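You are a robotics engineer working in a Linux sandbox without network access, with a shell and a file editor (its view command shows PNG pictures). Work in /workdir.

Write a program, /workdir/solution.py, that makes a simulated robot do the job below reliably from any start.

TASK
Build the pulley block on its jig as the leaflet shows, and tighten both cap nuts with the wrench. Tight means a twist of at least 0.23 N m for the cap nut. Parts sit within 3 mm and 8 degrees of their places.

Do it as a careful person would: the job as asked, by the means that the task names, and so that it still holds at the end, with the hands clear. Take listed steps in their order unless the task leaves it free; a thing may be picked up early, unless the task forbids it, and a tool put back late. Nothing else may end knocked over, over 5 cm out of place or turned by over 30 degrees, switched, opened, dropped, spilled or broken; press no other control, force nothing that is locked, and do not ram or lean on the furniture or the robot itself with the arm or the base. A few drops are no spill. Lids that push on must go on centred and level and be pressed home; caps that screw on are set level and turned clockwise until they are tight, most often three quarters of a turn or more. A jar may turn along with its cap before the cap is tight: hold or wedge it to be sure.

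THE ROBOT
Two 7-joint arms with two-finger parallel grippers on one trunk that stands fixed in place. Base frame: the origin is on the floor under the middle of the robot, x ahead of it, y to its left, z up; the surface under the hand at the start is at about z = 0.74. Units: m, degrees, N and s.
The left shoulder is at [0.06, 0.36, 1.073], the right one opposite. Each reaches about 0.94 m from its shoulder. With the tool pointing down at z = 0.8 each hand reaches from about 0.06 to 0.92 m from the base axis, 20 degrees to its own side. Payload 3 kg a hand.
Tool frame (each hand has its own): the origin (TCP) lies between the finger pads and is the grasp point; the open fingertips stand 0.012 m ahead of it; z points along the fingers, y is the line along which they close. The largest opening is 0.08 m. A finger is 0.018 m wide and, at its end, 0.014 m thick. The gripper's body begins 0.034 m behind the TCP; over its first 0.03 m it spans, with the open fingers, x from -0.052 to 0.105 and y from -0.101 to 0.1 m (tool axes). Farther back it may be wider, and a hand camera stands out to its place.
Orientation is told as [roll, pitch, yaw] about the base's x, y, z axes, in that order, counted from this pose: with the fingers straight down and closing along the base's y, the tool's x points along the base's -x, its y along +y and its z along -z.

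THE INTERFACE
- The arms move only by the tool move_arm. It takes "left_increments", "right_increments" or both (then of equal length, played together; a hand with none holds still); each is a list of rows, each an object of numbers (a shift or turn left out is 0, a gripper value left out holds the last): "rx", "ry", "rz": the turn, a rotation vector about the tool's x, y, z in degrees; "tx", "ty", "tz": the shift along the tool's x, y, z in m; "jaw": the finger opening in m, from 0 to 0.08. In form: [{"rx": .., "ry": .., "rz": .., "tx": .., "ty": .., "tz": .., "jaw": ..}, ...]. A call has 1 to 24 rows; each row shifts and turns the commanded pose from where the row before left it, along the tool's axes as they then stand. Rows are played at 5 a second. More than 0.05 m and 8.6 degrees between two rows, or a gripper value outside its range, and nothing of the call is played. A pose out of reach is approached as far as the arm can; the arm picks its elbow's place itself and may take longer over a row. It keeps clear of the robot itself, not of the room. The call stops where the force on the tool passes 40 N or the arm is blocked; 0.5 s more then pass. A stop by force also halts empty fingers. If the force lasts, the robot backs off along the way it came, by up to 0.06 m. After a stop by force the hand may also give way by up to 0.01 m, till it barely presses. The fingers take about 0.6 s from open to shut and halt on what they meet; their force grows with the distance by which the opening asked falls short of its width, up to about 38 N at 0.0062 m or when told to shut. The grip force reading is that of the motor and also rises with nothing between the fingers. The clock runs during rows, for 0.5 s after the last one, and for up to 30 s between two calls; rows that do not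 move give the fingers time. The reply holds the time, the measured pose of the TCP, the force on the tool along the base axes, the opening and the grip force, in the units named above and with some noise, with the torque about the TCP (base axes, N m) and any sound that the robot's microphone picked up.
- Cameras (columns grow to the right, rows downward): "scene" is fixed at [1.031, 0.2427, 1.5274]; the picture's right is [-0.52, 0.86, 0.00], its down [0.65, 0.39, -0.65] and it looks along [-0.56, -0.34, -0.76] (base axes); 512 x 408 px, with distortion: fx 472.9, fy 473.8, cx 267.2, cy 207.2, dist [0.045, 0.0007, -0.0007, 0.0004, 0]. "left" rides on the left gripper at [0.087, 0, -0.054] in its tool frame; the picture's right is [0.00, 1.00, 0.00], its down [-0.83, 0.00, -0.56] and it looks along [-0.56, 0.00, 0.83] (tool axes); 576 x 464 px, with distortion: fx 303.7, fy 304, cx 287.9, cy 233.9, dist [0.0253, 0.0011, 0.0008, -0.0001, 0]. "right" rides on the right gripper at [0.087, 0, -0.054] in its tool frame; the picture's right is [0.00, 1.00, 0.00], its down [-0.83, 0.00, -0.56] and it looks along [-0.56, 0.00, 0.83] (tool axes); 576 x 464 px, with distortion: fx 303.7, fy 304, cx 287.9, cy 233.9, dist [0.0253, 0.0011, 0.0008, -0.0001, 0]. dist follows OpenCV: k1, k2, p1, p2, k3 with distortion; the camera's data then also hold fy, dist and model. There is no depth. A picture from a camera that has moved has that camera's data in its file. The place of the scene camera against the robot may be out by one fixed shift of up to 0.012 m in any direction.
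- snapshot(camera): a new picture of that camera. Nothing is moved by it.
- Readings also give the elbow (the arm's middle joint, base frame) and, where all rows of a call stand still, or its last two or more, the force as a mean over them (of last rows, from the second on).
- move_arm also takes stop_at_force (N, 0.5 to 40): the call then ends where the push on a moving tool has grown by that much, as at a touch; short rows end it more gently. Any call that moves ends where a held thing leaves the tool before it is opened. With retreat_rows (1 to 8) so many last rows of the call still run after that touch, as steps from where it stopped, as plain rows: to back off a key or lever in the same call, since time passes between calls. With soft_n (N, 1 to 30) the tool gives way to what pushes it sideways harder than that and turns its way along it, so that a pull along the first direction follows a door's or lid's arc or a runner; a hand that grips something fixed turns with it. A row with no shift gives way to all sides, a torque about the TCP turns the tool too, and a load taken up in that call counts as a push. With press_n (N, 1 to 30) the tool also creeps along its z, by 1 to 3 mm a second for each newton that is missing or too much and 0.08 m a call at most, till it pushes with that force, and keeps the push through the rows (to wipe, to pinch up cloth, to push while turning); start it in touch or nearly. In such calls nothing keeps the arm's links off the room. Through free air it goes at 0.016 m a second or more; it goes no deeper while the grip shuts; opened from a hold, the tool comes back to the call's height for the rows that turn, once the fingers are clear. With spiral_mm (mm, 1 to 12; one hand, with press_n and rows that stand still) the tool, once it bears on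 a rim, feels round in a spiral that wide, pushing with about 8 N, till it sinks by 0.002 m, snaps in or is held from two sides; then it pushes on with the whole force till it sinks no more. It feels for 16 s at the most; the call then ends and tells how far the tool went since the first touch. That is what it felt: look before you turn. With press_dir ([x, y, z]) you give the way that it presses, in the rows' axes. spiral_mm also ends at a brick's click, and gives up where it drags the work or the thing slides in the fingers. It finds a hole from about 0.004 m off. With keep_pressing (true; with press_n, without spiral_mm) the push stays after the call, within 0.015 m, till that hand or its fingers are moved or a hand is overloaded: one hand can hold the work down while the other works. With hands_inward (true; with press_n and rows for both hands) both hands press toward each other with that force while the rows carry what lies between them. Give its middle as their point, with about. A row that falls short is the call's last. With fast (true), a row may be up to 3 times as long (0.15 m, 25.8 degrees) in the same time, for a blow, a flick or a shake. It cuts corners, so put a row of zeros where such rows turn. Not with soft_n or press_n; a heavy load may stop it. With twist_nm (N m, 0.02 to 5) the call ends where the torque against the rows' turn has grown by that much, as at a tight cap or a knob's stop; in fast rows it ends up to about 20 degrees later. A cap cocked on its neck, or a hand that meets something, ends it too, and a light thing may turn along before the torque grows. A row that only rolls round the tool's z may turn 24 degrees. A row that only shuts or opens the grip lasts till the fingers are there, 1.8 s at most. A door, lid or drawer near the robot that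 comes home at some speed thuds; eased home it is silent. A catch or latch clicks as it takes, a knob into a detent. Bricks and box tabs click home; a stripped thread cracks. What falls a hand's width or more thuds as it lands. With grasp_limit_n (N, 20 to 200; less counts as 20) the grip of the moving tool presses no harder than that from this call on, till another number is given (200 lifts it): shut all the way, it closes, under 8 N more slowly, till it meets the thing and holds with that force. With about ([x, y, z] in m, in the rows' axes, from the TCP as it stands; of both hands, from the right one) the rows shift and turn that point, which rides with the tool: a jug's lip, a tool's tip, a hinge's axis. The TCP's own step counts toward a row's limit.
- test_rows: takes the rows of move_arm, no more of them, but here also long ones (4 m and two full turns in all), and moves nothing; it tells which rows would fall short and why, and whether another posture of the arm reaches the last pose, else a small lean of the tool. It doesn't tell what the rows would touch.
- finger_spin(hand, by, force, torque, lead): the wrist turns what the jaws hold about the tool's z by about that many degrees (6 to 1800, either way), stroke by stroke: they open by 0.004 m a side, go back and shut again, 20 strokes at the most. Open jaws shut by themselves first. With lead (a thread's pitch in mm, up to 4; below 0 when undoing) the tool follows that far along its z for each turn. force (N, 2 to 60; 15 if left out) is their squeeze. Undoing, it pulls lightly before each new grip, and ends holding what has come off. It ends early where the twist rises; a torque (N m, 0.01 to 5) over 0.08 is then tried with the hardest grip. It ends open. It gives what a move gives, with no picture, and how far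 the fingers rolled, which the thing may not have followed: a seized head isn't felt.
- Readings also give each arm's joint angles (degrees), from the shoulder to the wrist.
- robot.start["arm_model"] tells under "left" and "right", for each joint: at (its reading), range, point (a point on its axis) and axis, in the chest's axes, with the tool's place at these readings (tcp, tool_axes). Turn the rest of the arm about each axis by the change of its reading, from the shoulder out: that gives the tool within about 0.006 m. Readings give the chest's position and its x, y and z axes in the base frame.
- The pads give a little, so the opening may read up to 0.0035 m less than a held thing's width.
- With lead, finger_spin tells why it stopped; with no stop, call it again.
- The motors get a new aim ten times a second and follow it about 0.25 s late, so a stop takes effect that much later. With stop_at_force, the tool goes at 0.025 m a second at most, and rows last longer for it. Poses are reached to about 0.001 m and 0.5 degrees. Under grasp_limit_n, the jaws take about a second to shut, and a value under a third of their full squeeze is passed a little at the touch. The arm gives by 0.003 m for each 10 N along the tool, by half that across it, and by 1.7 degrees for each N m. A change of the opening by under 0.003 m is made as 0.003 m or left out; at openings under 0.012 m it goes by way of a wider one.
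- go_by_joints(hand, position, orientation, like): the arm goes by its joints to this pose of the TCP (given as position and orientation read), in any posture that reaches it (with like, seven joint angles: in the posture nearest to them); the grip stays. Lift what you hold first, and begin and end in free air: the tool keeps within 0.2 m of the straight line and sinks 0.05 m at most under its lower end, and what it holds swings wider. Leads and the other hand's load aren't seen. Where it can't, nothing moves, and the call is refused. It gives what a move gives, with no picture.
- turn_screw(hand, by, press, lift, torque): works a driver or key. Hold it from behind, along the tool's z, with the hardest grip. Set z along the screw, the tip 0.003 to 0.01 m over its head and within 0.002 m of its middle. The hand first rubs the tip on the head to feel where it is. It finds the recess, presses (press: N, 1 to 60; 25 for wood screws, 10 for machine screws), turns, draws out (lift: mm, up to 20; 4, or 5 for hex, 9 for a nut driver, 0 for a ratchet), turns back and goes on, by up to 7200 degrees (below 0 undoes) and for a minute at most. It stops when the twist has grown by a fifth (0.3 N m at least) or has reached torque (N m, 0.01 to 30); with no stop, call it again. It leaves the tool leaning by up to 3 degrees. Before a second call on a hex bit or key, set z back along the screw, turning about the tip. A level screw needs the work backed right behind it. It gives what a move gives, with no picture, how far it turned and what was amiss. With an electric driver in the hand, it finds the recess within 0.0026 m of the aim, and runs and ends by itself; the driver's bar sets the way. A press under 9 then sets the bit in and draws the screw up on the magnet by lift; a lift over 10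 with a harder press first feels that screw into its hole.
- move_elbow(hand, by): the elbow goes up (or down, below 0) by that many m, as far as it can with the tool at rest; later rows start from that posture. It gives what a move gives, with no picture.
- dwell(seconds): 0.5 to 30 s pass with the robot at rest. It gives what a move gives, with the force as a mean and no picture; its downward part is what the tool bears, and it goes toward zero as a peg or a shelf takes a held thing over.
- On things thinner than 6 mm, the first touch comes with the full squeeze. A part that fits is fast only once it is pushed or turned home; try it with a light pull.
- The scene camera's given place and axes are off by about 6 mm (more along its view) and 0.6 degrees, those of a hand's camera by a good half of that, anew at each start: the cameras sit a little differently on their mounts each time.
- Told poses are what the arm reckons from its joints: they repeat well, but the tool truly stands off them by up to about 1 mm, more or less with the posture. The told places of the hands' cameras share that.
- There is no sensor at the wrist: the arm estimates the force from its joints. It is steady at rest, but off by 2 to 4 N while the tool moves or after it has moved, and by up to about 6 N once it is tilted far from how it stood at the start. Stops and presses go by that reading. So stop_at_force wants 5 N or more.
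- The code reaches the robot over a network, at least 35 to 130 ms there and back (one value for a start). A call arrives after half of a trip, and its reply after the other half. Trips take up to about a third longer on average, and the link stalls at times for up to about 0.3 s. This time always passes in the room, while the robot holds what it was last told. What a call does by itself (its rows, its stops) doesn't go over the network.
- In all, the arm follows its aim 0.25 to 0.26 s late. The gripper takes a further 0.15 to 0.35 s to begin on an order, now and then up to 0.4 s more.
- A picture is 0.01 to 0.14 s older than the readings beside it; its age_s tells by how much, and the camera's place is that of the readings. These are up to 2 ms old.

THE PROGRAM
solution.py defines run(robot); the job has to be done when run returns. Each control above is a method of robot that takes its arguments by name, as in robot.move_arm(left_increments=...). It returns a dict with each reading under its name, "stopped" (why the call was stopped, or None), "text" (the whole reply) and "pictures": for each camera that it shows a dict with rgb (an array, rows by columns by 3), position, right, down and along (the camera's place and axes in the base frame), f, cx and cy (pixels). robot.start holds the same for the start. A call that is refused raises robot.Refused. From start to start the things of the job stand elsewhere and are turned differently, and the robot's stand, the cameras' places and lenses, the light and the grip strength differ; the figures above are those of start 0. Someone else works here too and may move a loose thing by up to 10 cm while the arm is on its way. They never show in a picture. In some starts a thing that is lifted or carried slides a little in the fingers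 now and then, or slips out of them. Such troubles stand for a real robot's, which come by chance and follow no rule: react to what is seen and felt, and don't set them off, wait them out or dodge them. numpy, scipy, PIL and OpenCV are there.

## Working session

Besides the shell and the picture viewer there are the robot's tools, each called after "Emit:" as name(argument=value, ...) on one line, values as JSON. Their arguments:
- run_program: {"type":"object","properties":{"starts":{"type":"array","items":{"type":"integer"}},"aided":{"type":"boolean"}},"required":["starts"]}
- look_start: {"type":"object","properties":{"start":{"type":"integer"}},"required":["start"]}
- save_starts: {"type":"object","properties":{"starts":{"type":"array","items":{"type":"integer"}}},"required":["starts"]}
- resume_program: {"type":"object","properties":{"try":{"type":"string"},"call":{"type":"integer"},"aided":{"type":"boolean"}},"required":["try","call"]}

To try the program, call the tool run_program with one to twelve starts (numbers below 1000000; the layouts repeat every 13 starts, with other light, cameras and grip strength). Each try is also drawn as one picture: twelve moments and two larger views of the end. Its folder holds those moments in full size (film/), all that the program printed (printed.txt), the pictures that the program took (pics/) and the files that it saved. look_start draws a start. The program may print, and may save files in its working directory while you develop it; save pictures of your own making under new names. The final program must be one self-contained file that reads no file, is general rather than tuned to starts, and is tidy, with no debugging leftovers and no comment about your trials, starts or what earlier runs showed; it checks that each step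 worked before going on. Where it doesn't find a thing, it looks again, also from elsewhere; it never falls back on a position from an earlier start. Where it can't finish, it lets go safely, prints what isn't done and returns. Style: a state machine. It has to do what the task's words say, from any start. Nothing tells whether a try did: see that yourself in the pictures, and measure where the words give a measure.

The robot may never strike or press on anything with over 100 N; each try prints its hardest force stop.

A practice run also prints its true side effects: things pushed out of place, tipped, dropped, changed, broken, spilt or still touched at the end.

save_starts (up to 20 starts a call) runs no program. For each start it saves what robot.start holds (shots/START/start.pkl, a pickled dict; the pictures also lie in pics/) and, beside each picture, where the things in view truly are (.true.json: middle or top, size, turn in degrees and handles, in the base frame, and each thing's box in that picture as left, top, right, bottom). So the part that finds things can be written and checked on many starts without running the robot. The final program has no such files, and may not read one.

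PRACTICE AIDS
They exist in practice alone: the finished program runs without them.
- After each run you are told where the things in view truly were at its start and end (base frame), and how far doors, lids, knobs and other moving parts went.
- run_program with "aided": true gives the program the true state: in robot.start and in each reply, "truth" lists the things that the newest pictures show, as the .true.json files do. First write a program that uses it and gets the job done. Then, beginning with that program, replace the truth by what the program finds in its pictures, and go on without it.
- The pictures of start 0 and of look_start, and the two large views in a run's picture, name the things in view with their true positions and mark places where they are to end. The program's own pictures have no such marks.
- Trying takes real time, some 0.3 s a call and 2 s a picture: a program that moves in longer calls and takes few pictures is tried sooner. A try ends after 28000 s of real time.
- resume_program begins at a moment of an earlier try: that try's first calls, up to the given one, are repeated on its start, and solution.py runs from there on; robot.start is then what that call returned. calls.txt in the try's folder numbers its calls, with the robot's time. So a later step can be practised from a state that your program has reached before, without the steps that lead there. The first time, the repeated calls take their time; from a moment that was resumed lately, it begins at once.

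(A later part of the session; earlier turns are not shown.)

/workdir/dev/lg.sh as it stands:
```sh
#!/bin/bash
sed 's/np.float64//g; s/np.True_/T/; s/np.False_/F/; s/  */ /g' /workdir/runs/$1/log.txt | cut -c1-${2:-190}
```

```bash
cd /workdir; cat src/c_vision.py src/d_finding.py
```

```text
# ---------------------------------------------------------------------------
# Pictures, and fitting shapes to their edges
# ---------------------------------------------------------------------------

SIGHT_STEPS = 0.7 * MM * 1.22 ** np.arange(27)


class View:
    """A picture and the pose of its camera."""

    def __init__(self, picture, camera, tool=None, opening=None):
        self.rgb = np.asarray(picture["rgb"], np.float32)
        self.smooth = cv2.GaussianBlur(self.rgb, (0, 0), 0.8)
        self.size = np.array(self.rgb.shape[1::-1])
        self.focal = np.array([picture["f"], picture.get("fy", picture["f"])], float)
        self.centre = np.array([picture["cx"], picture["cy"]], float)
        self.lens = np.array(picture.get("dist", np.zeros(5)), float)
        self.camera, self.tool, self.opening = camera, tool, opening

    def pixels(self, points):
        """Where points that are given in the camera's frame show."""
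        flat = np.clip(points[..., :2] / np.maximum(points[..., 2:], 1e-3), -3, 3)
        x, y = flat[..., 0], flat[..., 1]
        k1, k2, p1, p2, k3 = self.lens
        r2 = x * x + y * y
        gain = 1 + r2 * (k1 + r2 * (k2 + r2 * k3))
        bent = np.stack([x * gain + 2 * p1 * x * y + p2 * (r2 + 2 * x * x),
                         y * gain + 2 * p2 * x * y + p1 * (r2 + 2 * y * y)], -1)
        return bent * self.focal + self.centre

    def project(self, points):
        return self.pixels(apply(inverse(self.camera), points))

    def on_level(self, pixels, height):
        """The points at this height that show at these pixels."""
        flat = (np.asarray(pixels, float) - self.centre) / self.focal
        rays = np.concatenate([flat, np.ones_like(flat[..., :1])], -1)
        for _ in range(4):
            rays[..., :2] += flat - (self.pixels(rays) - self.centre) / self.focal
        rays = rays @ self.camera[:3, :3].T
        eye = self.camera[:3, 3]
        return eye + rays * ((height - eye[2]) / np.minimum(rays[..., 2:], -1e-3))

    def inside(self, pixels, border=3):
        return np.all((pixels > border) & (pixels < self.size - 1 - border), axis=-1)

    def fingers(self):
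        return [] if self.tool is None else fingers_at(self.tool, self.opening)

    @cached_property
    def contrast(self):
        """For each pixel, how the colour changes: the terms xx, xy, yy."""
        dx, dy = (cv2.Sobel(self.smooth, -1, *order) / 8 for order in ((1, 0), (0, 1)))
        return np.dstack([np.sum(a * b, -1) for a, b in ((dx, dx), (dx, dy), (dy, dy))])

    @cached_property
    def grain(self):
        """The change of colour per pixel that noise and wood grain make."""
        return float(np.sqrt(np.median(self.contrast[..., 0] + self.contrast[..., 2]))) + 0.3

    @cached_property
    def colours(self):
        """For each class of colour, how surely each pixel is of it; the wood is the reference."""
        logs = np.log(self.smooth + 10)
        tones = np.dstack([logs[..., 0] - logs[..., 1], logs[..., 2] - logs[..., 1], logs.mean(-1)])
        warmth = tones[..., 0] - tones[..., 1]
        woody = (warmth > 0.3) & (warmth < 0.85) & (tones[..., 0] < 0.35)
        red, blue, light = np.moveaxis(tones - np.median(tones[woody] if woody.any() else tones,
                                                         axis=0), -1, 0)
        wood = ramp(np.hypot(red, blue), 0.24, 0.12)
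        plain = cv2.erode(np.float32(wood > 0.1), np.ones((3, 3)))
        near, far = (light - cv2.GaussianBlur(light * plain, (0, 0), blur)
                     / (cv2.GaussianBlur(plain, (0, 0), blur) + 0.01) for blur in (7, 20))
        grey = ramp(blue - red, 0.13, 0.3) * ramp(blue - red, 1.1, 0.8)
        return {"wood": wood * ramp(far, -0.85, -0.55),
                "light wood": plain * ramp(near, 0.05, 0.2),
                "grey": grey,
                "pale": grey * ramp(far, -0.45, -0.2),
                "dark": ramp(blue - red, 0.05, 0.2) * ramp(far, -0.1, -0.4),
                "yellow": ramp(-blue, 0.1, 0.3) * ramp(red, 0.6, 0.45),
                "red": ramp(red, 0.35, 0.55)}

    def silhouette(self, bodies, grow=2):
        """A mask of where these bodies (shape, pose) show."""
        mask = np.zeros(self.rgb.shape[:2], np.uint8)
        for shape, pose in bodies:
            for corners in shape.corners:
                outline = cv2.convexHull(self.project(apply(pose, corners)).astype(np.int32))
                cv2.fillConvexPoly(mask, outline, 1)
        return cv2.dilate(mask, np.ones((2 * grow + 1,) * 2, np.uint8)) > 0


def ramp(values, zero, one):
    return np.clip((values - zero) / (one - zero), 0, 1).astype(np.float32)


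def sample(image, pixels):
    count = pixels.size // 2
    rows = np.resize(pixels.astype(np.float32), (count // 1000 + 1, 1000, 2))
    values = cv2.remap(image, rows, None, cv2.INTER_LINEAR, borderMode=cv2.BORDER_REPLICATE)
    return values.reshape(-1, *image.shape[2:])[:count].reshape(pixels.shape[:-1] + image.shape[2:])


def hidden(points, eye, bodies, depth=0.3 * MM):
    """Which points have one of the bodies (shape, pose) between them and the eye."""
    sight = points[:, None] + unit(eye - points)[:, None] * SIGHT_STEPS[:, None]
    covered = np.zeros(len(points), bool)
    for shape, pose in bodies:
        covered |= (shape.distance(apply(inverse(pose), sight), 2 * MM) < -depth).any(1)
    return covered


def visible_edges(view, shape, pose, screens=()):
    """Edge points in sight (shape's frame), their pixels and their normals in the picture."""
    eye = view.camera[:3, 3]
    points, ways = shape.edges(apply(inverse(pose), eye))
    placed = apply(pose, points)
    pixels = view.project(placed)
    runs = view.project(apply(pose, points + ways * MM)) - pixels
    keep = view.inside(pixels) & (np.linalg.norm(runs, axis=1) > 0.1)
    keep[keep] = ~hidden(placed[keep], eye, [(shape, pose)])
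    keep[keep] = ~hidden(placed[keep], eye, screens, depth=0.0)
    return points[keep], pixels[keep], unit(runs[keep, ::-1] * [1, -1])


def scan(view, shape, poses, screens=()):
    """How well the shape's edges lie on the picture's, at each of some similar poses."""
    points, _, normals = visible_edges(view, shape, poses[len(poses) // 2], screens)
    if len(points) < 8:
        return np.zeros(len(poses))
    skip = len(points) // 120 + 1
    points, (x, y) = points[::skip], normals[::skip].T.astype(np.float32)
    pixels = view.pixels(apply((inverse(view.camera) @ poses).astype(np.float32),
                               points.astype(np.float32)))
    xx, xy, yy = np.moveaxis(sample(view.contrast, pixels), -1, 0)
    across = np.maximum(xx * x * x + 2 * xy * x * y + yy * y * y, 0)
    excess = np.maximum(np.sqrt(across) - np.sqrt(np.maximum(xx + yy - across, 0)), 0)
    return np.mean(excess / (excess + 2 * view.grain), axis=1)


def nearest_edges(view, pixels, normals, span):
    """For each pixel: how far along its normal the picture has an edge, and how clear that is."""
    steps = np.arange(-span - 1.5, span + 1.6, 0.5)
    lines = pixels[:, None] + normals[:, None] * steps[:, None]
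    beside = normals[:, None, ::-1] * [1.2, -1.2]
    colours = sum(sample(view.smooth, lines + k * beside) for k in (-1, 0, 1)) / 3
    change = np.linalg.norm(colours[:, 2:] - colours[:, :-2], axis=-1)
    before, middle, after = change[:, :-2], change[:, 1:-1], change[:, 2:]
    clear = middle ** 2 / (middle ** 2 + (3 * view.grain) ** 2)
    merit = np.sqrt(middle) * clear * np.exp(-0.5 * (steps[2:-2] / (0.6 * span)) ** 2)
    merit *= (middle >= before) & (middle >= after)
    best = np.arange(len(pixels)), merit.argmax(1)
    bend = np.maximum(2 * middle[best] - before[best] - after[best], 1e-6)
    offsets = steps[2:-2][best[1]] + np.clip(0.25 * (after[best] - before[best]) / bend, -0.5, 0.5)
    return offsets, clear[best] * (merit[best] > 0)


def fit(arrange, spread, spans=(6, 4, 3, 2, 2)):
    """Finds the parameters with which shapes lie on the edges of pictures.

    arrange(parameters) lists (view, camera, shape, pose, screens); spread tells how far each
    parameter may be from zero. Returns the parameters and the share of edges that were found.
    """
    spread = np.asarray(spread, float)
    free = np.flatnonzero(spread)
    values, share = np.zeros(len(spread)), 0.0
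    for span in spans:
        found = []
        for view, camera, shape, pose, screens in arrange(values):
            view.camera = camera
            points, pixels, normals = visible_edges(view, shape, pose, screens)
            offsets, clear = (nearest_edges(view, pixels, normals, span) if len(points)
                              else np.zeros((2, 0)))
            found.append((points, normals, np.sum(pixels * normals, 1) + offsets, clear))
        clear = np.concatenate([entry[3] for entry in found])
        if len(clear) < 8:
            return values, 0.0

        def misses(trial):
            return np.concatenate([
                np.sum(view.pixels(apply(inverse(camera) @ pose, points)) * normals, 1) - aims
                for (view, camera, _, pose, _), (points, normals, aims, _)
                in zip(arrange(trial), found)])

        miss = misses(values)
        slopes = np.stack([(misses(values + 0.01 * row) - miss) / 0.01
                           for row in np.diag(spread)[free]], 1)
        step = np.zeros(len(free))
        for width in (span, span / 2, span / 3, span / 3):
            weights = clear / (1 + ((miss + slopes @ step) / width) ** 2) ** 2
            step = -np.linalg.solve(slopes.T * weights @ slopes + np.eye(len(free)),
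                                    slopes.T @ (weights * miss) + values[free] / spread[free])
        values[free] += step * spread[free]
        share = float(np.mean(clear * np.exp(-0.5 * (miss + slopes @ step) ** 2)))
    return values, share


def locate(views, shape, pose, search, spread, axes=np.eye(3), screens=(), liking=0.0):
    """Finds a shape near a pose: first on a grid that reaches as far as `search`, then finely.

    Both `search` and `spread` are a shift and a turn about the shape's middle, in these axes;
    `liking` favours the given pose. Returns the pose and the share of the edges that were found.
    """
    middle = np.mean(shape.bounds, axis=0)
    frame = pose_of(axes, apply(pose, middle))
    rest = inverse(frame) @ pose
    screens = [[*view.fingers(), *screens] for view in views]
    if np.any(search):
        gap = 2 * min(np.linalg.norm(view.camera[:3, 3] - frame[:3, 3]) / view.focal[0]
                      for view in views)
        angle = min(np.degrees(1.3 * gap / np.linalg.norm(shape.hull - middle, axis=1).max()), 6)
        steps = grid_of(search, [gap] * 3 + [angle] * 3)
        poses = frame @ steps_as_poses(steps)
        scores = sum(scan(view, shape, poses @ rest, cover) for view, cover in zip(views, screens))
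        scores = scores * (1 - liking * np.linalg.norm(steps / np.add(search, 1e-9), axis=1))
        frame = poses[np.argmax(scores)]
    step, share = fit(lambda step: [(view, view.camera, shape, nudged(frame, step) @ rest, cover)
                                    for view, cover in zip(views, screens)], spread, (4, 3, 2, 2))
    return nudged(frame, step) @ rest, share


# ---------------------------------------------------------------------------
# Finding things on the table
# ---------------------------------------------------------------------------

AREA = np.array([[0.1, -0.7], [1.25, 0.6]])     # the corners of the region that is mapped
MOSAIC_CELL = 2 * MM
SMALL = 25 * MM         # a small part extends less than this from its middle


def round_kernel(across):
    return cv2.getStructuringElement(cv2.MORPH_ELLIPSE, (across, across))


def value_at(grid, points, cell=MOSAIC_CELL):
    """What a map holds under these points."""
    cells = ((points[..., :2] - AREA[0].astype(np.float32)) / cell + 0.5).astype(np.int32)
    return grid[np.clip(cells[..., 1], 0, grid.shape[0] - 1),
                np.clip(cells[..., 0], 0, grid.shape[1] - 1)]


def in_frame(frame, grid):
    """The x and y of a level grid's cells in another frame."""
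    x, y = np.moveaxis((grid - frame[:2, 3]) @ frame[:2, :2], -1, 0)
    return x, y


class Mosaic:
    """Several views laid over each other, as a map of the table."""

    GRID = np.float32(np.dstack(np.meshgrid(*(np.arange(*ends, MOSAIC_CELL) for ends in AREA.T))))

    def __init__(self, views, screens=()):
        self.views, self.screens, self.layouts = views, [], {}
        self.clear = [np.float32(~view.silhouette(view.fingers())) for view in views]
        self.cover(screens)

    def cover(self, bodies):
        """Leaves out what these bodies hide."""
        self.screens += bodies
        for view, clear in zip(self.views, self.clear):
            clear[view.silhouette(bodies)] = 0

    def layout(self, level):
        """For each view, where it shows the cells at this level, and how much it counts."""
        if level not in self.layouts:
            points = np.dstack([self.GRID, np.full_like(self.GRID[..., 0], TABLE + level)])
            self.layouts[level] = []
            for view in self.views:
                seen = apply(inverse(view.camera).astype(np.float32), points)
                pixels = view.pixels(seen).astype(np.float32)
                self.layouts[level].append((pixels, view.inside(pixels) / np.sum(seen ** 2, -1) ** 2))
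        return self.layouts[level]

    def map(self, colour, level, unseen=0.0):
        total, weights = 1e-3 * unseen, 1e-3
        for view, clear, (pixels, weight) in zip(self.views, self.clear, self.layout(level)):
            weight = weight * sample(clear, pixels)
            total, weights = total + weight * sample(view.colours[colour], pixels), weights + weight
        return total / weights

    def bare(self, places, level):
        """For places at a level: whether any view sees past them to the wood."""
        points = np.concatenate([places, np.full_like(places[..., :1], TABLE + level)], -1)
        past = False
        for view, clear in zip(self.views, self.clear):
            pixels = view.project(points)
            wood = cv2.erode(view.colours["wood"] * clear, np.ones((3, 3)))
            past = past | (view.inside(pixels) & (sample(wood, pixels) > 0.7))
        return past

    def matches(self, shape, rest, colour, level, yaws, allowed=1.0, least=0.3, most=6, alone=False):
        """The likeliest poses (and their scores) of a shape of one colour that rests so.

        The shape has to stand out from what is around it; if it is alone, that is wood.
        """
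        inner = self.map(colour, level)
        maps = inner, 1 - self.map("wood", level, unseen=1.0) if alone else inner
        stencils = footprint(shape, rest)
        half = len(stencils[0]) // 2
        best, best_yaw = np.zeros((2, *inner.shape))
        for yaw in yaws:
            turning = cv2.getRotationMatrix2D((half, half), -float(yaw), 1)
            inside, around = (cv2.filter2D(layer, -1, cv2.warpAffine(stencil, turning, stencil.shape))
                              for layer, stencil in zip(maps, stencils))
            score = (inside - around) * allowed
            best_yaw[score > best] = yaw
            best = np.maximum(best, score)
        found = []
        while len(found) < most and best.max() > least:
            cell = np.unravel_index(best.argmax(), best.shape)
            pose = shift(*self.GRID[cell], TABLE) @ turn(z=best_yaw[cell]) @ rest
            found.append((pose, float(best[cell])))
            cv2.circle(best, (int(cell[1]), int(cell[0])), max(int(half * 0.8), 7), 0, -1)
        return found

    def views_of(self, shape, pose, count=3):
        """The nearest views that show most of a shape."""
        points = apply(pose, shape.hull[::len(shape.hull) // 40 + 1])
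        merits = []
        for view, clear in zip(self.views, self.clear):
            pixels = view.project(points)
            shown = np.mean(view.inside(pixels) * sample(clear, pixels))
            merits.append(shown ** 3 / np.linalg.norm(view.camera[:3, 3] - points.mean(0)))
        order = np.argsort(merits)[::-1][:count]
        return [self.views[k] for k in order if merits[k] >= 0.4 * merits[order[0]]]


def footprint(shape, rest):
    """Two stencils: what a resting shape covers, and a band around that."""
    points = apply(rest, shape.hull)
    half = int(np.linalg.norm(points[:, :2], axis=1).max() / MOSAIC_CELL) + 6
    x, y = np.meshgrid(*[np.arange(-half, half + 1) * MOSAIC_CELL] * 2)
    gaps = np.min([shape.distance(apply(inverse(rest), np.dstack([x, y, np.full_like(x, z)])))
                   for z in np.linspace(points[:, 2].min(), points[:, 2].max(), 9)[1:-1]], axis=0)
    return [np.float32(mask / mask.sum()) for mask in (gaps < 0, (gaps > 3 * MM) & (gaps < 9 * MM))]


def level_search(reach, angle):
    return [reach, reach, 0, 0, 0, angle]


def about_middle(shape, pose, yaw):
    """The pose turned about the vertical through the shape's middle."""
    middle = apply(pose, np.mean(shape.bounds, axis=0))
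    return shift(*middle) @ turn(z=yaw) @ shift(*-middle) @ pose


def labels_in_front(view, jig):
    """The jig's pose, or the one half a turn from it: whichever puts the labels where they show."""
    spots = np.array([[x, -38, 8.5] for x in (-54, -44, -28, -18, 18, 28, 44, 54)]) * MM
    return max((jig, jig @ turn(z=180)),
               key=lambda pose: sample(view.smooth, view.project(apply(pose, spots))).mean())


def find_jig(views):
    """The jig's pose, roughly: a yellow plate with a base, labels and studs. Or None."""
    found = []
    for view in views:
        for seed, _ in Mosaic([view]).matches(PLATE, EYE, "yellow", 24 * MM, range(0, 180, 8),
                                              least=0.2, most=3):
            pose, share = locate([view], JIG, seed, level_search(9 * MM, 8), level_search(3 * MM, 3))
            found.append((labels_in_front(view, pose), share))
    pose, share = max(found, key=lambda entry: entry[1], default=(None, 0))
    return pose if share > 0.52 else None


def find_leaflet(mosaic, jig):
    """The pose of the leaflet, a pale sheet whose foot runs behind the jig. Or None."""
    x, y = in_frame(jig, mosaic.GRID)
    behind = (np.hypot(x, y) < 0.27) & (y > 0.03)
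    yaws = heading(jig[:, 0]) + np.arange(-40, 41, 2)
    for seed, _ in mosaic.matches(LEAFLET_FOOT, EYE, "grey", 6 * MM, yaws, behind, 0.15, most=1):
        return locate(mosaic.views, LEAFLET, seed, [0, 8 * MM, 0, 0, 0, 1.5], level_search(4 * MM, 1),
                      seed[:3, :3], mosaic.screens)[0]
    return None


def calibrate(views, jig):
    """Finds how the camera sits on the hand, and the jig, from views of the jig and the fingers.

    Returns the mount, the jig's pose and the share of the edges that were found.
    """
    marks = [finger_marks(view.opening) for view in views]
    shifts = steps_as_poses(grid_of([7 * MM, 7 * MM, 15 * MM, 0, 0, 0], [0.8 * MM] * 2 + [MM] * 4))
    scores = 0
    for view, mark in zip(views, marks):
        view.camera = view.tool @ CAMERA_MOUNT
        scores = scores + scan(view, mark, view.camera @ shifts @ inverse(CAMERA_MOUNT))
    mount = CAMERA_MOUNT @ inverse(shifts[np.argmax(scores)])
    for view in views:
        view.camera = view.tool @ mount
    jig = locate(views[:2], JIG, jig, level_search(40 * MM, 4), level_search(3 * MM, 3))[0]
    jig = labels_in_front(views[0], jig)

    def arrange(values):
        cameras = [view.tool @ nudged(mount, values[:6]) for view in views]
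        return ([(view, camera, JIG, nudged(jig, values[6:12]), view.fingers())
                 for view, camera in zip(views, cameras)]
                + [(view, camera, mark, view.tool @ shift(*values[12:]), ())
                   for view, camera, mark in zip(views, cameras, marks)])

    values, share = fit(arrange, [2 * MM] * 3 + [0.5] * 3 + level_search(2 * MM, 2) + [0.5 * MM] * 3)
    return nudged(mount, values[:6]), nudged(jig, values[6:12]), share


def find_table(mosaic, jig):
    """A mask of the table top: it ends where the wood ends, in front of the jig and to its sides."""
    x, y = in_frame(jig, mosaic.GRID)
    wood = mosaic.map("wood", 0.0, unseen=-1.0)

    def up_to_edge(along, band):
        counted = band & (wood > -0.01) & (along > 0)
        bins = np.rint(along[counted] / (4 * MM)).astype(int)
        shares = np.r_[np.bincount(bins, wood[counted]) / (np.bincount(bins) + 1e-6), np.zeros(45)]
        ahead = np.lib.stride_tricks.sliding_window_view(shares[30:], 14).max(1)
        return along < (28 + np.argmax(ahead < 0.55)) * 4 * MM

    front = up_to_edge(-y, abs(x) < 0.3)
    return front & up_to_edge(x, front & (y < 0.05)) & up_to_edge(-x, front & (y < 0.05))


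def refine(views, kind, pose, screens, reach, angle):
    """Fits a part that rests near this pose. Returns its pose and the share of its edges found."""
    turns = 0 if kind.period == 0 and tilt_of(pose) < 45 else 1
    pose, share = locate(views, kind.shape, pose, level_search(reach, angle * turns),
                         [3 * MM, 3 * MM, *kind.play, 4 * turns],
                         turn(z=heading(pose[:, 0]))[:3, :3], screens)
    return shift(z=max(TABLE - apply(pose, kind.shape.hull)[:, 2].min(), 0)) @ pose, share


def colouring(views, kind, pose, screens):
    """How much of a part's outline its colour fills, and how much wood is around it, at best."""
    shares = [(0.0, 0.0)]
    for view in views:
        free = ~view.silhouette([*screens, *view.fingers()])
        inner, near, far = (view.silhouette([(kind.shape, pose)], grow) for grow in (0, 3, 7))
        if (inner & free).any() and (far & ~near & free).any():
            shares.append((view.colours[kind.colour][inner & free].mean(),
                           view.colours["wood"][far & ~near & free].mean()))
    return np.max(shares, axis=0)


def best_fit(views, kind, pose, screens, reach):
    """Like refine(), for a part of which only the outline is known so far."""
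    yaws = range(0, 360, 30) if kind is nut else (0, 180) if kind is wrench else (0,)
    starts = [shift(z=rise) @ about_middle(kind.shape, pose, yaw)
              for yaw in yaws for rise in (0, *kind.rises)]
    angle = 15 if kind.reach < SMALL else 5
    return max((refine(views, kind, start, screens, reach, angle) for start in starts),
               key=lambda entry: entry[1])


def sightings(mosaic, kind, allowed, count, least):
    """The parts of a kind that the mosaic shows, the clearest first.

    At least this share of the edges has to show, and more where there isn't wood all around.
    """
    found = []
    for rest in kind.rests:
        rest = shift(*-Part(kind, rest).middle[:2]) @ rest
        yaws = np.arange(0, 360 if kind.period == 360 else 180,
                         min(np.degrees(6 * MM / kind.reach), 30)) if kind.shows_yaw(rest) else [0]
        for seed, score in mosaic.matches(kind.shape, rest, kind.colour, kind.level, yaws, allowed, 0.22,
                                          count + (3 if kind.reach < SMALL else 1), alone=True):
            views = mosaic.views_of(kind.shape, seed)
            pose, share = best_fit(views, kind, seed, mosaic.screens, 9 * MM)
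            fill, wood = colouring(views, kind, pose, mosaic.screens)
            part = Part(kind, pose)
            if share > least + max(0.95 - wood, 0) / 2 and fill > 0.3 and value_at(allowed, part.middle):
                found.append((1.5 * share + score / 2 + wood, part))
    return [part for _, part in sorted(found, key=lambda entry: -entry[0])]


def find_parts(mosaic, kinds, allowed):
    """Looks for one part for each of these kinds, and covers in the mosaic those it finds."""
    parts = []
    for kind in filter(kinds.count, KINDS):
        if kind.reach < SMALL:
            bulky = np.uint8(mosaic.map("wood", 8 * MM, unseen=1.0) < 0.5)
            allowed = allowed & (cv2.dilate(cv2.erode(bulky, np.ones((17, 17))), np.ones((21, 21))) == 0)
        chosen = []
        for part in sightings(mosaic, kind, allowed, kinds.count(kind), kind.far_share):
            if all(np.linalg.norm(part.middle - other.middle) > 0.018 for other in parts + chosen):
                chosen.append(part)
        chosen = chosen[:kinds.count(kind)]
        mosaic.cover([part.body for part in chosen])
        parts += chosen
    return parts


def strange_heights(mosaic, allowed, unknown=False):
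    """A map of the heights of what the mosaic shows and has not covered.

    What the views cannot see over, and ground that is unknown, is taken to slope up like a leaflet.
    """
    strange = allowed & (mosaic.map("wood", 0.0, unseen=1.0) < 0.4) & ~mosaic.bare(mosaic.GRID, 0.0)
    strange = cv2.morphologyEx(np.uint8(strange), cv2.MORPH_OPEN, round_kernel(5)) > 0
    heights = np.zeros(strange.shape, np.float32)
    for level in np.arange(6, 61, 6) * MM:
        heights[strange] = level
        strange[strange] = ~mosaic.bare(mosaic.GRID[strange], level)
    inward = cv2.distanceTransform(np.uint8(strange | unknown), cv2.DIST_L2, 5) * MOSAIC_CELL
    return np.maximum(cv2.dilate(heights, round_kernel(3)),
                      np.minimum(LEAFLET_SLOPE * inward, LEAFLET_TOP))


def leaflet_heights(leaflet, margin, mosaic=None):
    """A map of the leaflet's slope. It goes on to both sides, except where the table is bare."""
    x, y = in_frame(leaflet, Mosaic.GRID)
    heights = (y > -margin) * np.minimum(6 * MM + LEAFLET_SLOPE * (y + margin), LEAFLET_TOP)
    if mosaic is not None:
        columns = np.arange(-0.7, 0.7, MOSAIC_CELL)
        strip = np.dstack(np.meshgrid(columns, np.arange(0, 0.05, MOSAIC_CELL)))
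        bare = mosaic.bare(strip @ leaflet[:2, :2].T + leaflet[:2, 3], 0.0).mean(0) > 0.8
        heights *= np.interp(x, columns, ~ndimage.binary_erosion(bare, iterations=2)) > 0
    return heights.astype(np.float32)


def board_heights(jig):
    """A map of the room to leave for the board at the back of the bench, which the leaflet hides."""
    x, y = in_frame(jig, Mosaic.GRID)
    return np.float32((y > 0.31) & (x < 0.08)) * BOARD_TOP


def find_in_hand(view, kind, hold, screens=()):
    """The tool's pose in the frame of the part it holds, and the share of edges found.

    One picture hardly tells how far off a small part is, so it counts as unmoved unless it shows
    in another place.
    """
    shape, expected, axes = kind.shape, view.tool @ inverse(hold), view.tool[:3, :3]
    search, spread = (([0] * 6, [0.1 * MM, 0.3 * MM, 0.3 * MM, 0.5, 0.5, 1]) if kind.reach < SMALL
                      else ([0, MM, 0, 0, 0, 1.5], [1.5 * MM, 0.3 * MM, MM, 1.5, 1.5, 1]))
    pose, share = locate([view], shape, expected, search, spread, axes, screens, liking=0.05)
    slipped, better = locate([view], shape, expected, [12 * MM, 0, 12 * MM, 0, 18, 0],
                             [2 * MM, 0.3 * MM, 2 * MM, 3, 3, 3], axes, screens, liking=0.05)
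    moved = view.project(apply(slipped, shape.hull)) - view.project(apply(pose, shape.hull))
    if better > share + 0.06 and np.linalg.norm(moved, axis=1).mean() > 2.5:
        pose, share = slipped, better
    return inverse(pose) @ view.tool, share


def find_on_stud(views, kind, seat, screens):
    """A part that sits on its stud at or above its seat: its pose, and the share of edges found."""
    half = max(TABLE + STUD_TOP - seat[2, 3], 0) / 2
    turns = {0: 0, 60: 30, 180: 0, 360: 12}[kind.period]
    return locate(views, kind.shape, shift(z=half) @ seat, [0, 0, half + 2 * MM, 0, 0, turns],
                  [0.7 * MM, 0.7 * MM, 2 * MM, 1.5, 1.5, 3 * bool(kind.period)], screens=screens)


def find_through_ring(view, pose, wrench_pose):
    """The pose of a nut that sits on its stud at any yaw, from a look through the wrench's ring."""
    return locate([view], NUT, pose, [MM, MM, 0, 0, 0, 30], [MM, MM, 0.2 * MM, 0, 0, 3],
                  screens=[(WRENCH, wrench_pose)], liking=0.1)[0]
```

```bash
cd /workdir; ls runs; cat dev/hook.py; cat dev/res.py; cat dev/mk.sh; bash dev/lg.sh 023_start8 170 | tail -130
```

```text
002_start0
003_start0
004_start0
005_start0
005_start13
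005_start26
006_start0
007_start0
008_start0
009_start0
010_start0
011_start0
012_start0
012_start4
013_start1
013_start10
013_start11
013_start12
013_start2
013_start3
013_start5
013_start6
013_start7
013_start8
013_start9
014_start11
015_start1
016_start1
017_start1
018_start1
019_start1
020_start1
021_start0
021_start10
021_start11
021_start12
021_start2
021_start3
021_start4
021_start5
021_start6
021_start7
021_start8
021_start9
022_start3
023_start0
023_start4
023_start5
023_start8


# ---- dev hook ----
import pickle as _pk, time as _tm, traceback as _tb
_log = open('log.txt', 'w'); _jlog = open('joints.txt', 'w'); _n = [0]; _tag = ['']; _calls = [0]; _job = [None]; _truth = [None]; _t = [0]
def LOG(*a):
    with np.printoptions(precision=2, suppress=True, linewidth=200):
        print(*[round(float(x), 2) if isinstance(x, (float, np.floating)) else x for x in a], file=_log, flush=True)
def P6(T):
    return None if T is None else '(%.1f %.1f %.1f y%.1f t%.1f)' % (*(T[:3, 3] * 1000 - [0, 0, 740]), heading(T[:, 0]), tilt_of(T))
def D6(a, b): return step_between(a, b) * [1e3, 1e3, 1e3, 1, 1, 1]
_View_init = View.__init__
def _vinit(self, picture, camera, tool=None, opening=None):
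    _View_init(self, picture, camera, tool, opening); self.n = _n[0]
    p = {k: v for k, v in picture.items() if k != 'rgb'}
    p['png'] = cv2.imencode('.png', np.asarray(picture['rgb']))[1]
    j = _job[0]
    _pk.dump(dict(pic=p, camera=camera, tool=tool, opening=opening, tag=_tag[0], truth=_truth[0], hold=j.hold, part=j.part and (j.part.kind.name, j.part.pose),
                  jig=j.bench and j.bench.jig, mounted=j.bench and [(q.kind.name, q.pose) for q in j.bench.mounted], loose=j.bench and [(q.kind.name, q.pose) for q in j.bench.loose]), open('v%03d.pkl' % _n[0], 'wb')); _n[0] += 1
View.__init__ = _vinit
class _Robot:
    def __init__(s, r): s._r = r
    def __getattr__(s, k):
        f = getattr(s._r, k)
        if k in ('start', 'Refused'): return f
        def g(**kw):
            r = f(**kw); _calls[0] += 1; _t[0] = r.get('time_s', _t[0])
            if k == 'snapshot': _truth[0] = r.get('truth')
            else: print(_calls[0], k, *[r.get(h + x) for h in ('left', 'right') for x in ('_position', '_orientation', '_joint angles', '_elbow')], file=_jlog, flush=True)
            odd = [l for l in r['text'].split('\n') if l and not l.startswith(('left_', 'right_', 'chest', 'time_s', 'hardest press', 'stops so', 'left joints', 'right joints', 'picture'))]
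            if odd and k != 'snapshot': LOG('      !', _calls[0], k, [a for a in kw if 'incr' not in a][:1], ' | '.join(odd).split('; the commanded')[0].replace('the force on the tool changed by as much as was asked', 'touch')[:230])
            return r
        return g
def _true(kind, p):
    c = [t for t in _truth[0] or [] if kind.name.split()[-1] in t['name']]
    if not c: return ''
    t = min(c, key=lambda t: np.linalg.norm(np.array(t['centre']) - p))
    return 'true%s y%s t%s' % (np.round((np.array(t['centre']) - p) * 1e3).astype(int).tolist(), t.get('yaw'), t.get('tilt'))
def _wrap(name, say):
    f = globals()[name]
    def g(*a, **k):
        r = f(*a, **k); say(r, *a, **k); return r
    globals()[name] = g
_wrap('calibrate', lambda r, v, j: LOG('   cal', D6(CAMERA_MOUNT, r[0]), P6(r[1]), r[2]))
_wrap('find_in_hand', lambda r, v, kind, hold, *a: LOG('   hand v%d' % v.n, D6(EYE, inverse(r[0]) @ hold @ EYE)[3:], 'mid', (apply(inverse(r[0]), kind.centre) - apply(inverse(hold), kind.centre)) * 1e3, 'sh', r[1], 'w', v.opening * 1e3, _true(kind, apply(v.tool @ inverse(r[0]), kind.centre))))
_wrap('find_on_stud', lambda r, v, kind, seat, *a: LOG('   stud v%d' % v[-1].n, D6(seat, r[0]), 'sh', r[1], _true(kind, apply(r[0], kind.centre))))
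_wrap('sightings', lambda r, m, kind, *a: _tag[0] == 'inspect' and LOG('   seen v%d' % m.views[-1].n, [(P6(p.pose), _true(kind, p.middle)) for p in r]))
_wrap('refine', lambda r, v, kind, pose, *a: _tag[0] in ('pick', 'put_back') and LOG('   refine v%d' % v[-1].n, (r[0][:3, 3] - pose[:3, 3]) * 1e3, D6(pose, r[0])[3:], 'sh', r[1], _true(kind, apply(r[0], kind.centre))))
_wrap('find_through_ring', lambda r, v, pose, w: LOG('   through v%d' % v.n, D6(pose, r), P6(r), _true(nut, apply(r, nut.centre))))
_rh = Job.ring_height
def _r(self):
    r = _rh(self); LOG('   ring', r * 1e3, P6(self.arm.tool @ inverse(self.hold)), np.array(self.arm.read('wrist_force')), np.array(self.arm.read('ft_torque')), _true(nut, self.seat(self.steps[0])[:3, 3])); return r
Job.ring_height = _r
_feel = Arm.feel
def _f(self, *a):
    r = _feel(self, *a); LOG('   feel short', r * 1e3, P6(self.tool), np.array(self.read('wrist_force'))); return r
Arm.feel = _f
def _state(name):
    f = getattr(Job, name)
    def g(self):
        _tag[0] = name; _job[0] = self; t = _tm.process_time()
        if name not in ('choose', 'plan', 'carry'): LOG(name.upper(), self.part.kind.name if self.part else '', 'call', _calls[0], 't%d' % _t[0], 'v%d' % _n[0])
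        if name == 'choose' and self.bench and self.hold is None and self.steps:
            b = self.bench
            _pk.dump(dict(jig=b.jig, leaflet=b.leaflet, top=b.top, ground=b.ground, light=b.rails, parts=[(p.kind.name, p.pose) for p in b.loose], mounted=[(p.kind.name, p.pose) for p in b.mounted],
                          arms=[(a.side, a.mount, a.jig) for a in self.arms], arm=self.arm.side, steps=len(self.steps), nuts={k: b.mounted.index(v) for k, v in self.nuts.items()}, home=self.wrench_home), open('c%04d.pkl' % _calls[0], 'wb'))
        try: r = f(self)
        except Exception as e:
            LOG('   EXC', repr(e), '' if isinstance(e, Hindered) else _tb.format_exc()); raise
        if name == 'plan' and self.inspected: LOG('   plan', self.way and (self.way.arm.side, P6(self.way.tool), round(self.way.cost, 1), self.way.firm), 'clearing' * self.clearing)
        if name == 'survey': LOG('   loose', [(p.kind.name[-4:], *np.round(p.middle[:2] * 1e3).astype(int).tolist()) for p in self.bench.loose])
        if _tm.process_time() - t > 25: LOG('   cpu', _tm.process_time() - t, 'MB', __import__('resource').getrusage(0).ru_maxrss // 1024)
        return r
    setattr(Job, name, g)
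for _s in State: _state(_s.name.lower())
def run(robot):
    Job(_Robot(robot)).run()


import glob as _glob
_KN = {k.name: k for k in KINDS}
def restore(robot, run, c, v=None):
    """A Job as it was at the CHOOSE at call c; with v, holding what view v holds."""
    d = _glob.glob('/workdir/runs/%s*' % run)[0]; s = _pk.load(open(d + '/c%04d.pkl' % c, 'rb'))
    st = robot.start
    if 'arm_model' not in st: st['arm_model'] = _pk.load(open('/workdir/shots/0/start.pkl', 'rb'))['arm_model']
    j = Job(_Robot(robot)); _job[0] = j
    b = j.bench = Bench(s['jig'], s['leaflet']); b.top, b.ground, b.rails = s['top'], s['ground'], s['light']
    b.loose = [Part(_KN[n], p) for n, p in s['parts']]; b.mounted = [Part(_KN[n], p) for n, p in s['mounted']]
    for a, (side, mount, jig) in zip(j.arms, s['arms']):
        a.mount, a.jig = mount, jig
        if side == s['arm']: j.arm = a
    j.steps = list(STEPS[len(STEPS) - s['steps']:]); j.nuts = {k: b.mounted[i] for k, i in s['nuts'].items()}; j.wrench_home = s['home']; j.surveys = 1
    if v is not None:
        w = _pk.load(open(d + '/v%03d.pkl' % v, 'rb')); kind = _KN[w['part'][0]]
        j.arm = min(j.arms, key=lambda a: -np.linalg.norm(a.tool[:3, 3] - a.home[:3, 3])); b.move_jig(j.arm.jig)
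        j.part = min((p for p in b.loose if p.kind is kind), key=lambda p: apart(p.pose, w['part'][1])); b.loose.remove(j.part); j.part.pose = w['part'][1]
        j.hold = w['hold']; j.way = Pick(j.arm, j.part.pose @ j.hold, kind.grips[0], True, 0)
        if kind is wrench and j.wrench_home is None: j.wrench_home = j.part.pose
    return j
#!/bin/bash
cd /workdir; cat src/[a-z]_*.py dev/hook.py $1 > solution.py; python -m py_compile solution.py
 feel short 0.03 (339.3 34.4 16.1 y180.0 t179.7) [-0.2 1.3 2.2]
 hand v108 [-0.15 -0.02 -0.01] mid [-0.49 0.04 0.01] sh 0.88 w 57.3 true[0, 0, 0] y180.0 t0
MOUNT cheek plate call 337 t769 v109
 hand v109 [-0.12 -0.11 -0.01] mid [ 0.01 0.01 -0.05] sh 0.8 w 57.3 true[1, -1, 0] y0.0 t1
 feel short 0.31 (639.8 -129.9 68.8 y-0.1 t179.9) [0.2 1.6 1.7]
 hand v110 [0.01 0.01 0.04] mid [ 0. -0.01 -0.01] sh 0.78 w 57.3 true[0, 0, 0] y0.0 t0
CHECK cheek plate call 348 t790 v111
 stud v112 [-0.23 0.34 0.66 -0.01 -1.5 -0.09] sh 0.81 true[0, -1, 0] y0.0 t1
INSPECT cap nut call 353 t802 v113
 seen v115 [('(615.0 -71.8 8.5 y141.2 t89.8)', 'true[0, -1, -1] y51.0 t90')]
 plan None 
SURVEY cap nut call 360 t819 v116
 loose [('ench', 383, -189), (' nut', 781, 34), (' nut', 622, -63)]
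INSPECT cap nut call 376 t853 v124
 seen v126 [('(615.0 -71.8 8.5 y141.7 t89.9)', 'true[0, -1, -1] y51.0 t90')]
 plan None 
SURVEY cap nut call 382 t889 v127
 loose [('ench', 384, -188), (' nut', 621, -63), (' nut', 780, 34)]
INSPECT cap nut call 398 t924 v135
 seen v137 [('(615.0 -71.8 8.5 y141.4 t89.9)', 'true[0, -1, -1] y51.0 t90')]
 plan None 
SURVEY cap nut call 405 t962 v138
 loose [('ench', 384, -188), (' nut', 781, 34), (' nut', 622, -64)]
 cpu 26.95 MB 752
INSPECT cap nut call 422 t998 v146
 seen v148 [('(615.1 -71.8 8.5 y141.2 t89.8)', 'true[0, -1, -1] y51.0 t90')]
 plan None 
SURVEY cap nut call 428 t1038 v149
 loose [('ench', 383, -189), (' nut', 781, 34), (' nut', 622, -63)]
INSPECT cap nut call 444 t1072 v157
 seen v159 [('(614.9 -71.7 8.6 y140.9 t89.9)', 'true[0, -1, -1] y51.0 t90')]
 plan ('right', '(615.3 -57.6 18.4 y-35.1 t149.3)', (6.5), False) 
PICK cap nut call 450 t1108 v160
 refine v160 [ 0.07 -0.26 -0.02] [0.15 0.44 0.02] sh 0.52 true[0, 0, -1] y51.0 t90
 feel short 0.37 (616.3 -57.0 18.3 y-35.1 t149.4) [2.2 0.6 1.8]
 hand v161 [-0.65 -0.06 -0.16] mid [ 0.04 -0.84 0.28] sh 0.59 w 20.4 true[1, -1, 1] y52.0 t96
STAGE cap nut call 460 t1129 v162
 hand v162 [-0.78 -0.04 -0.33] mid [0.02 0.04 0.09] sh 0.55 w 20.4 true[0, -1, 1] y31.0 t95
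 feel short 1.25 (635.8 -12.0 18.1 y-56.9 t150.0) [1.1 2.5 4.4]
INSPECT cap nut call 469 t1144 v163
 seen v165 [('(630.3 -26.4 8.5 y120.2 t90.0)', 'true[0, 0, 0] y30.0 t90')]
 plan ('left', '(642.0 -19.6 16.3 y-149.8 t135.0)', (3.6), T) 
PICK cap nut call 479 t1169 v166
 refine v166 [-0.1 0.04 0.01] [-0.02 -0.16 -0.02] sh 0.45 true[1, 0, 0] y30.0 t90
 feel short 0.55 (642.3 -18.9 16.4 y-150.0 t135.4) [ 0.6 -1.5 -2.7]
 hand v167 [ 0.04 -0.01 -0.15] mid [-0. -0.07 0.02] sh 0.53 w 18.5 true[0, 0, 0] y43.0 t90
MOUNT cap nut call 490 t1194 v168
 ! 491 move_arm [] stopped in row 11 (left hand): the held thing left the tool
 EXC Hindered('stopped in row 11 (left hand): the held thing left the tool; the commanded pose is now the measured one') 
RECOVER cap nut call 491 t1197 v168
SURVEY cap nut call 493 t1201 v168
 loose [('ench', 385, -188), (' nut', 781, 34), (' nut', 699, -46)]
INSPECT cap nut call 510 t1233 v176
 seen v178 [('(708.1 -40.1 8.5 y-55.5 t89.9)', 'true[1, 0, 0] y-56.0 t90')]
 plan ('left', '(700.9 -45.1 15.4 y-145.5 t165.0)', (2.9), T) 
PICK cap nut call 517 t1275 v179
 refine v179 [-0.06 -0.35 0. ] [-0.04 -0.91 0.02] sh 0.54 true[1, 0, 0] y-56.0 t90
 feel short 0.28 (700.6 -44.9 15.2 y-145.4 t165.2) [ 0.9 -0.2 -4.3]
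 hand v180 [-0.3 0.18 -0.01] mid [ 0.01 -0.18 0.25] sh 0.64 w 18.9 true[0, 1, 0] y-56.0 t90
STAGE cap nut call 526 t1300 v181
 ! 528 move_arm [] stopped in row 4 (left hand): the held thing left the tool
 EXC Hindered('stopped in row 4 (left hand): the held thing left the tool; the commanded pose is now the measured one') 
RECOVER cap nut call 528 t1308 v181
SURVEY cap nut call 530 t1312 v181
 loose [('ench', 384, -188), (' nut', 781, 34), (' nut', 646, -23)]
 cpu 25.02 MB 752
INSPECT cap nut call 546 t1339 v189
 seen v191 [('(647.3 -32.7 8.5 y-173.0 t89.9)', 'true[1, -1, 0] y96.0 t90')]
 plan ('right', '(645.7 -19.3 16.3 y-83.0 t135.0)', (4.2), T) 
PICK cap nut call 555 t1386 v192
 refine v192 [ 0.02 -0.39 0. ] [-0.03 -0.17 -0.04] sh 0.54 true[1, -1, 0] y96.0 t90
 feel short -0.35 (646.0 -18.7 15.5 y-83.0 t134.8) [ 2. 1.5 -0.3]
 hand v193 [-0.01 -0.1 0.13] mid [0.02 0.06 0.31] sh 0.6 w 18.5 true[1, -1, 0] y9.0 t90
MOUNT cap nut call 565 t1406 v194
 hand v194 [ 0. -0.03 -0.2 ] mid [ 0. -0.01 0.12] sh 0.67 w 18.5 true[0, -1, 0] y-45.0 t0
 feel short 0.39 (681.1 -134.7 88.3 y-45.1 t135.2) [1.2 0.8 1.4]
 hand v195 [ 0.03 -0.07 -0.07] mid [-0.01 0. 0.09] sh 0.67 w 18.5 true[0, 0, -1] y-45.0 t0
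CHECK cap nut call 575 t1423 v196
 stud v197 [-0.09 -0.22 0.16 -0.25 0.06 -0.11] sh 0.65 true[1, -1, 0] y-45.0 t0
SPIN cap nut call 579 t1434 v198
 feel short -0.56 (675.5 -129.5 87.6 y-120.3 t179.9) [1.7 0.7 0.9]
 ! 585 finger_spin ['hand'] fingers rolled: 890.0 | strokes: 6
 ! 586 finger_spin ['hand'] fingers rolled: 900.0 | strokes: 6
 ! 587 finger_spin ['hand'] fingers rolled: 317.0 | strokes: 4 | stopped: the twist at the wrist rose to the torque asked for
 ! 588 finger_spin ['hand'] fingers rolled: 2.0 | strokes: 2 | stopped: the twist at the wrist rose to the torque asked for
 ! 589 finger_spin ['hand'] fingers rolled: 2.0 | strokes: 2 | stopped: the twist at the wrist rose to the torque asked for
 stud v199 [ 0.02 -0.28 -0.22 -0.01 0.01 -4.87] sh 0.67 true[1, -1, 0] y-35.0 t0
INSPECT cap nut call 594 t1647 v200
 seen v202 [('(778.9 44.8 8.5 y9.3 t89.9)', 'true[0, 0, -1] y-81.0 t90')]
 plan ('right', '(780.9 32.5 16.4 y-80.7 t150.0)', (4.8), T) 
PICK cap nut call 601 t1664 v203
 refine v203 [ 0.01 -0.03 -0. ] [ 0.04 -0.49 -0.04] sh 0.58 true[0, 0, -1] y-81.0 t90
 feel short 0.01 (780.7 31.4 15.9 y-80.7 t150.0) [0.5 0.3 0.6]
 hand v204 [-0.21 0.6 -0.25] mid [0.01 0.12 0.45] sh 0.76 w 18.5 true[1, 0, 0] y17.0 t90
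MOUNT cap nut call 611 t1686 v205
 hand v205 [-5.86 0.36 3.09] mid [-0.35 0.02 0.4 ] sh 0.79 w 18.1 true[1, 0, 1] y82.0 t1
 feel short -0.57 (602.3 -121.7 87.4 y-84.5 t120.8) [ 2.7 0.3 -0.4]
 hand v206 [-0.26 -0.02 -0.27] mid [ 0.01 -0.06 0.27] sh 0.73 w 18.1 true[1, 0, 0] y85.0 t0
CHECK cap nut call 619 t1701 v207
 stud v208 [ 0.02 0.08 -0.08 -0.18 -0.24 -4.24] sh 0.66 true[1, -1, 0] y85.0 t0
SPIN cap nut call 623 t1710 v209
 feel short -0.12 (603.6 -129.2 87.8 y-105.2 t179.8) [ 1.3 -0.2 2.1]
 ! 627 finger_spin ['hand'] fingers rolled: 910.0 | strokes: 6
 ! 628 finger_spin ['hand'] fingers rolled: 900.0 | strokes: 6
 ! 629 finger_spin ['hand'] fingers rolled: 226.0 | strokes: 4 | stopped: the twist at the wrist rose to the torque asked for
 ! 630 finger_spin ['hand'] fingers rolled: 16.0 | strokes: 2 | stopped: the twist at the wrist rose to the torque asked for
 ! 631 finger_spin ['hand'] fingers rolled: 37.0 | strokes: 2 | stopped: the twist at the wrist rose to the torque asked for
 stud v210 [ 0.14 0.03 0.13 -0.06 -0.04 -18.44] sh 0.65 true[1, -1, 1] y131.0 t0
INSPECT wrench call 636 t1925 v211
 seen v213 [('(477.5 -190.2 14.7 y179.4 t1.4)', 'true[1, -1, 0] y-180.0 t2')]
 plan None 
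SURVEY wrench call 643 t1942 v214
 loose [('ench', 383, -189)]
INSPECT wrench call 659 t1976 v222
 seen v224 [('(477.4 -190.2 14.8 y178.8 t0.9)', 'true[1, -2, -2] y-180.0 t2')]
 plan None 
SURVEY wrench call 665 t2002 v225
 loose [('ench', 384, -189)]
INSPECT wrench call 681 t2036 v233
 seen v235 [('(477.5 -190.1 14.8 y178.9 t1.2)', 'true[1, -2, -2] y-180.0 t2')]
 plan ('right', '(405.5 -187.5 25.7 y-1.1 t166.0)', (3.9), F) 
PICK wrench call 688 t2062 v236
 refine v236 [ 0.69 0.25 -0.25] [-0.29 -0.24 0.47] sh 0.49 true[1, -1, -2] y-180.0 t2
 feel short 0.4 (405.8 -187.5 25.6 y-1.1 t166.1) [0.2 0.8 1.4]
 hand v237 [ 1.44 -0.15 0.11] mid [0.83 0.03 0.31] sh 0.68 w 16.6 true[1, -2, -2] y180.0 t3
STAGE wrench call 694 t2080 v238
FINISH wrench call 694 t2080 v238
 hand v238 [ 0.23 0.23 -0.3 ] mid [0.05 0.48 0.2 ] sh 0.59 w 16.6 true[1, -1, -2] y-179.0 t1
 ! 701 move_arm ['stop_at_force'] stopped in row 7 (right hand): touch
 feel short 4.39 (661.3 -35.9 17.9 y-0.3 t163.5) [0.2 2.1 2.7]
```

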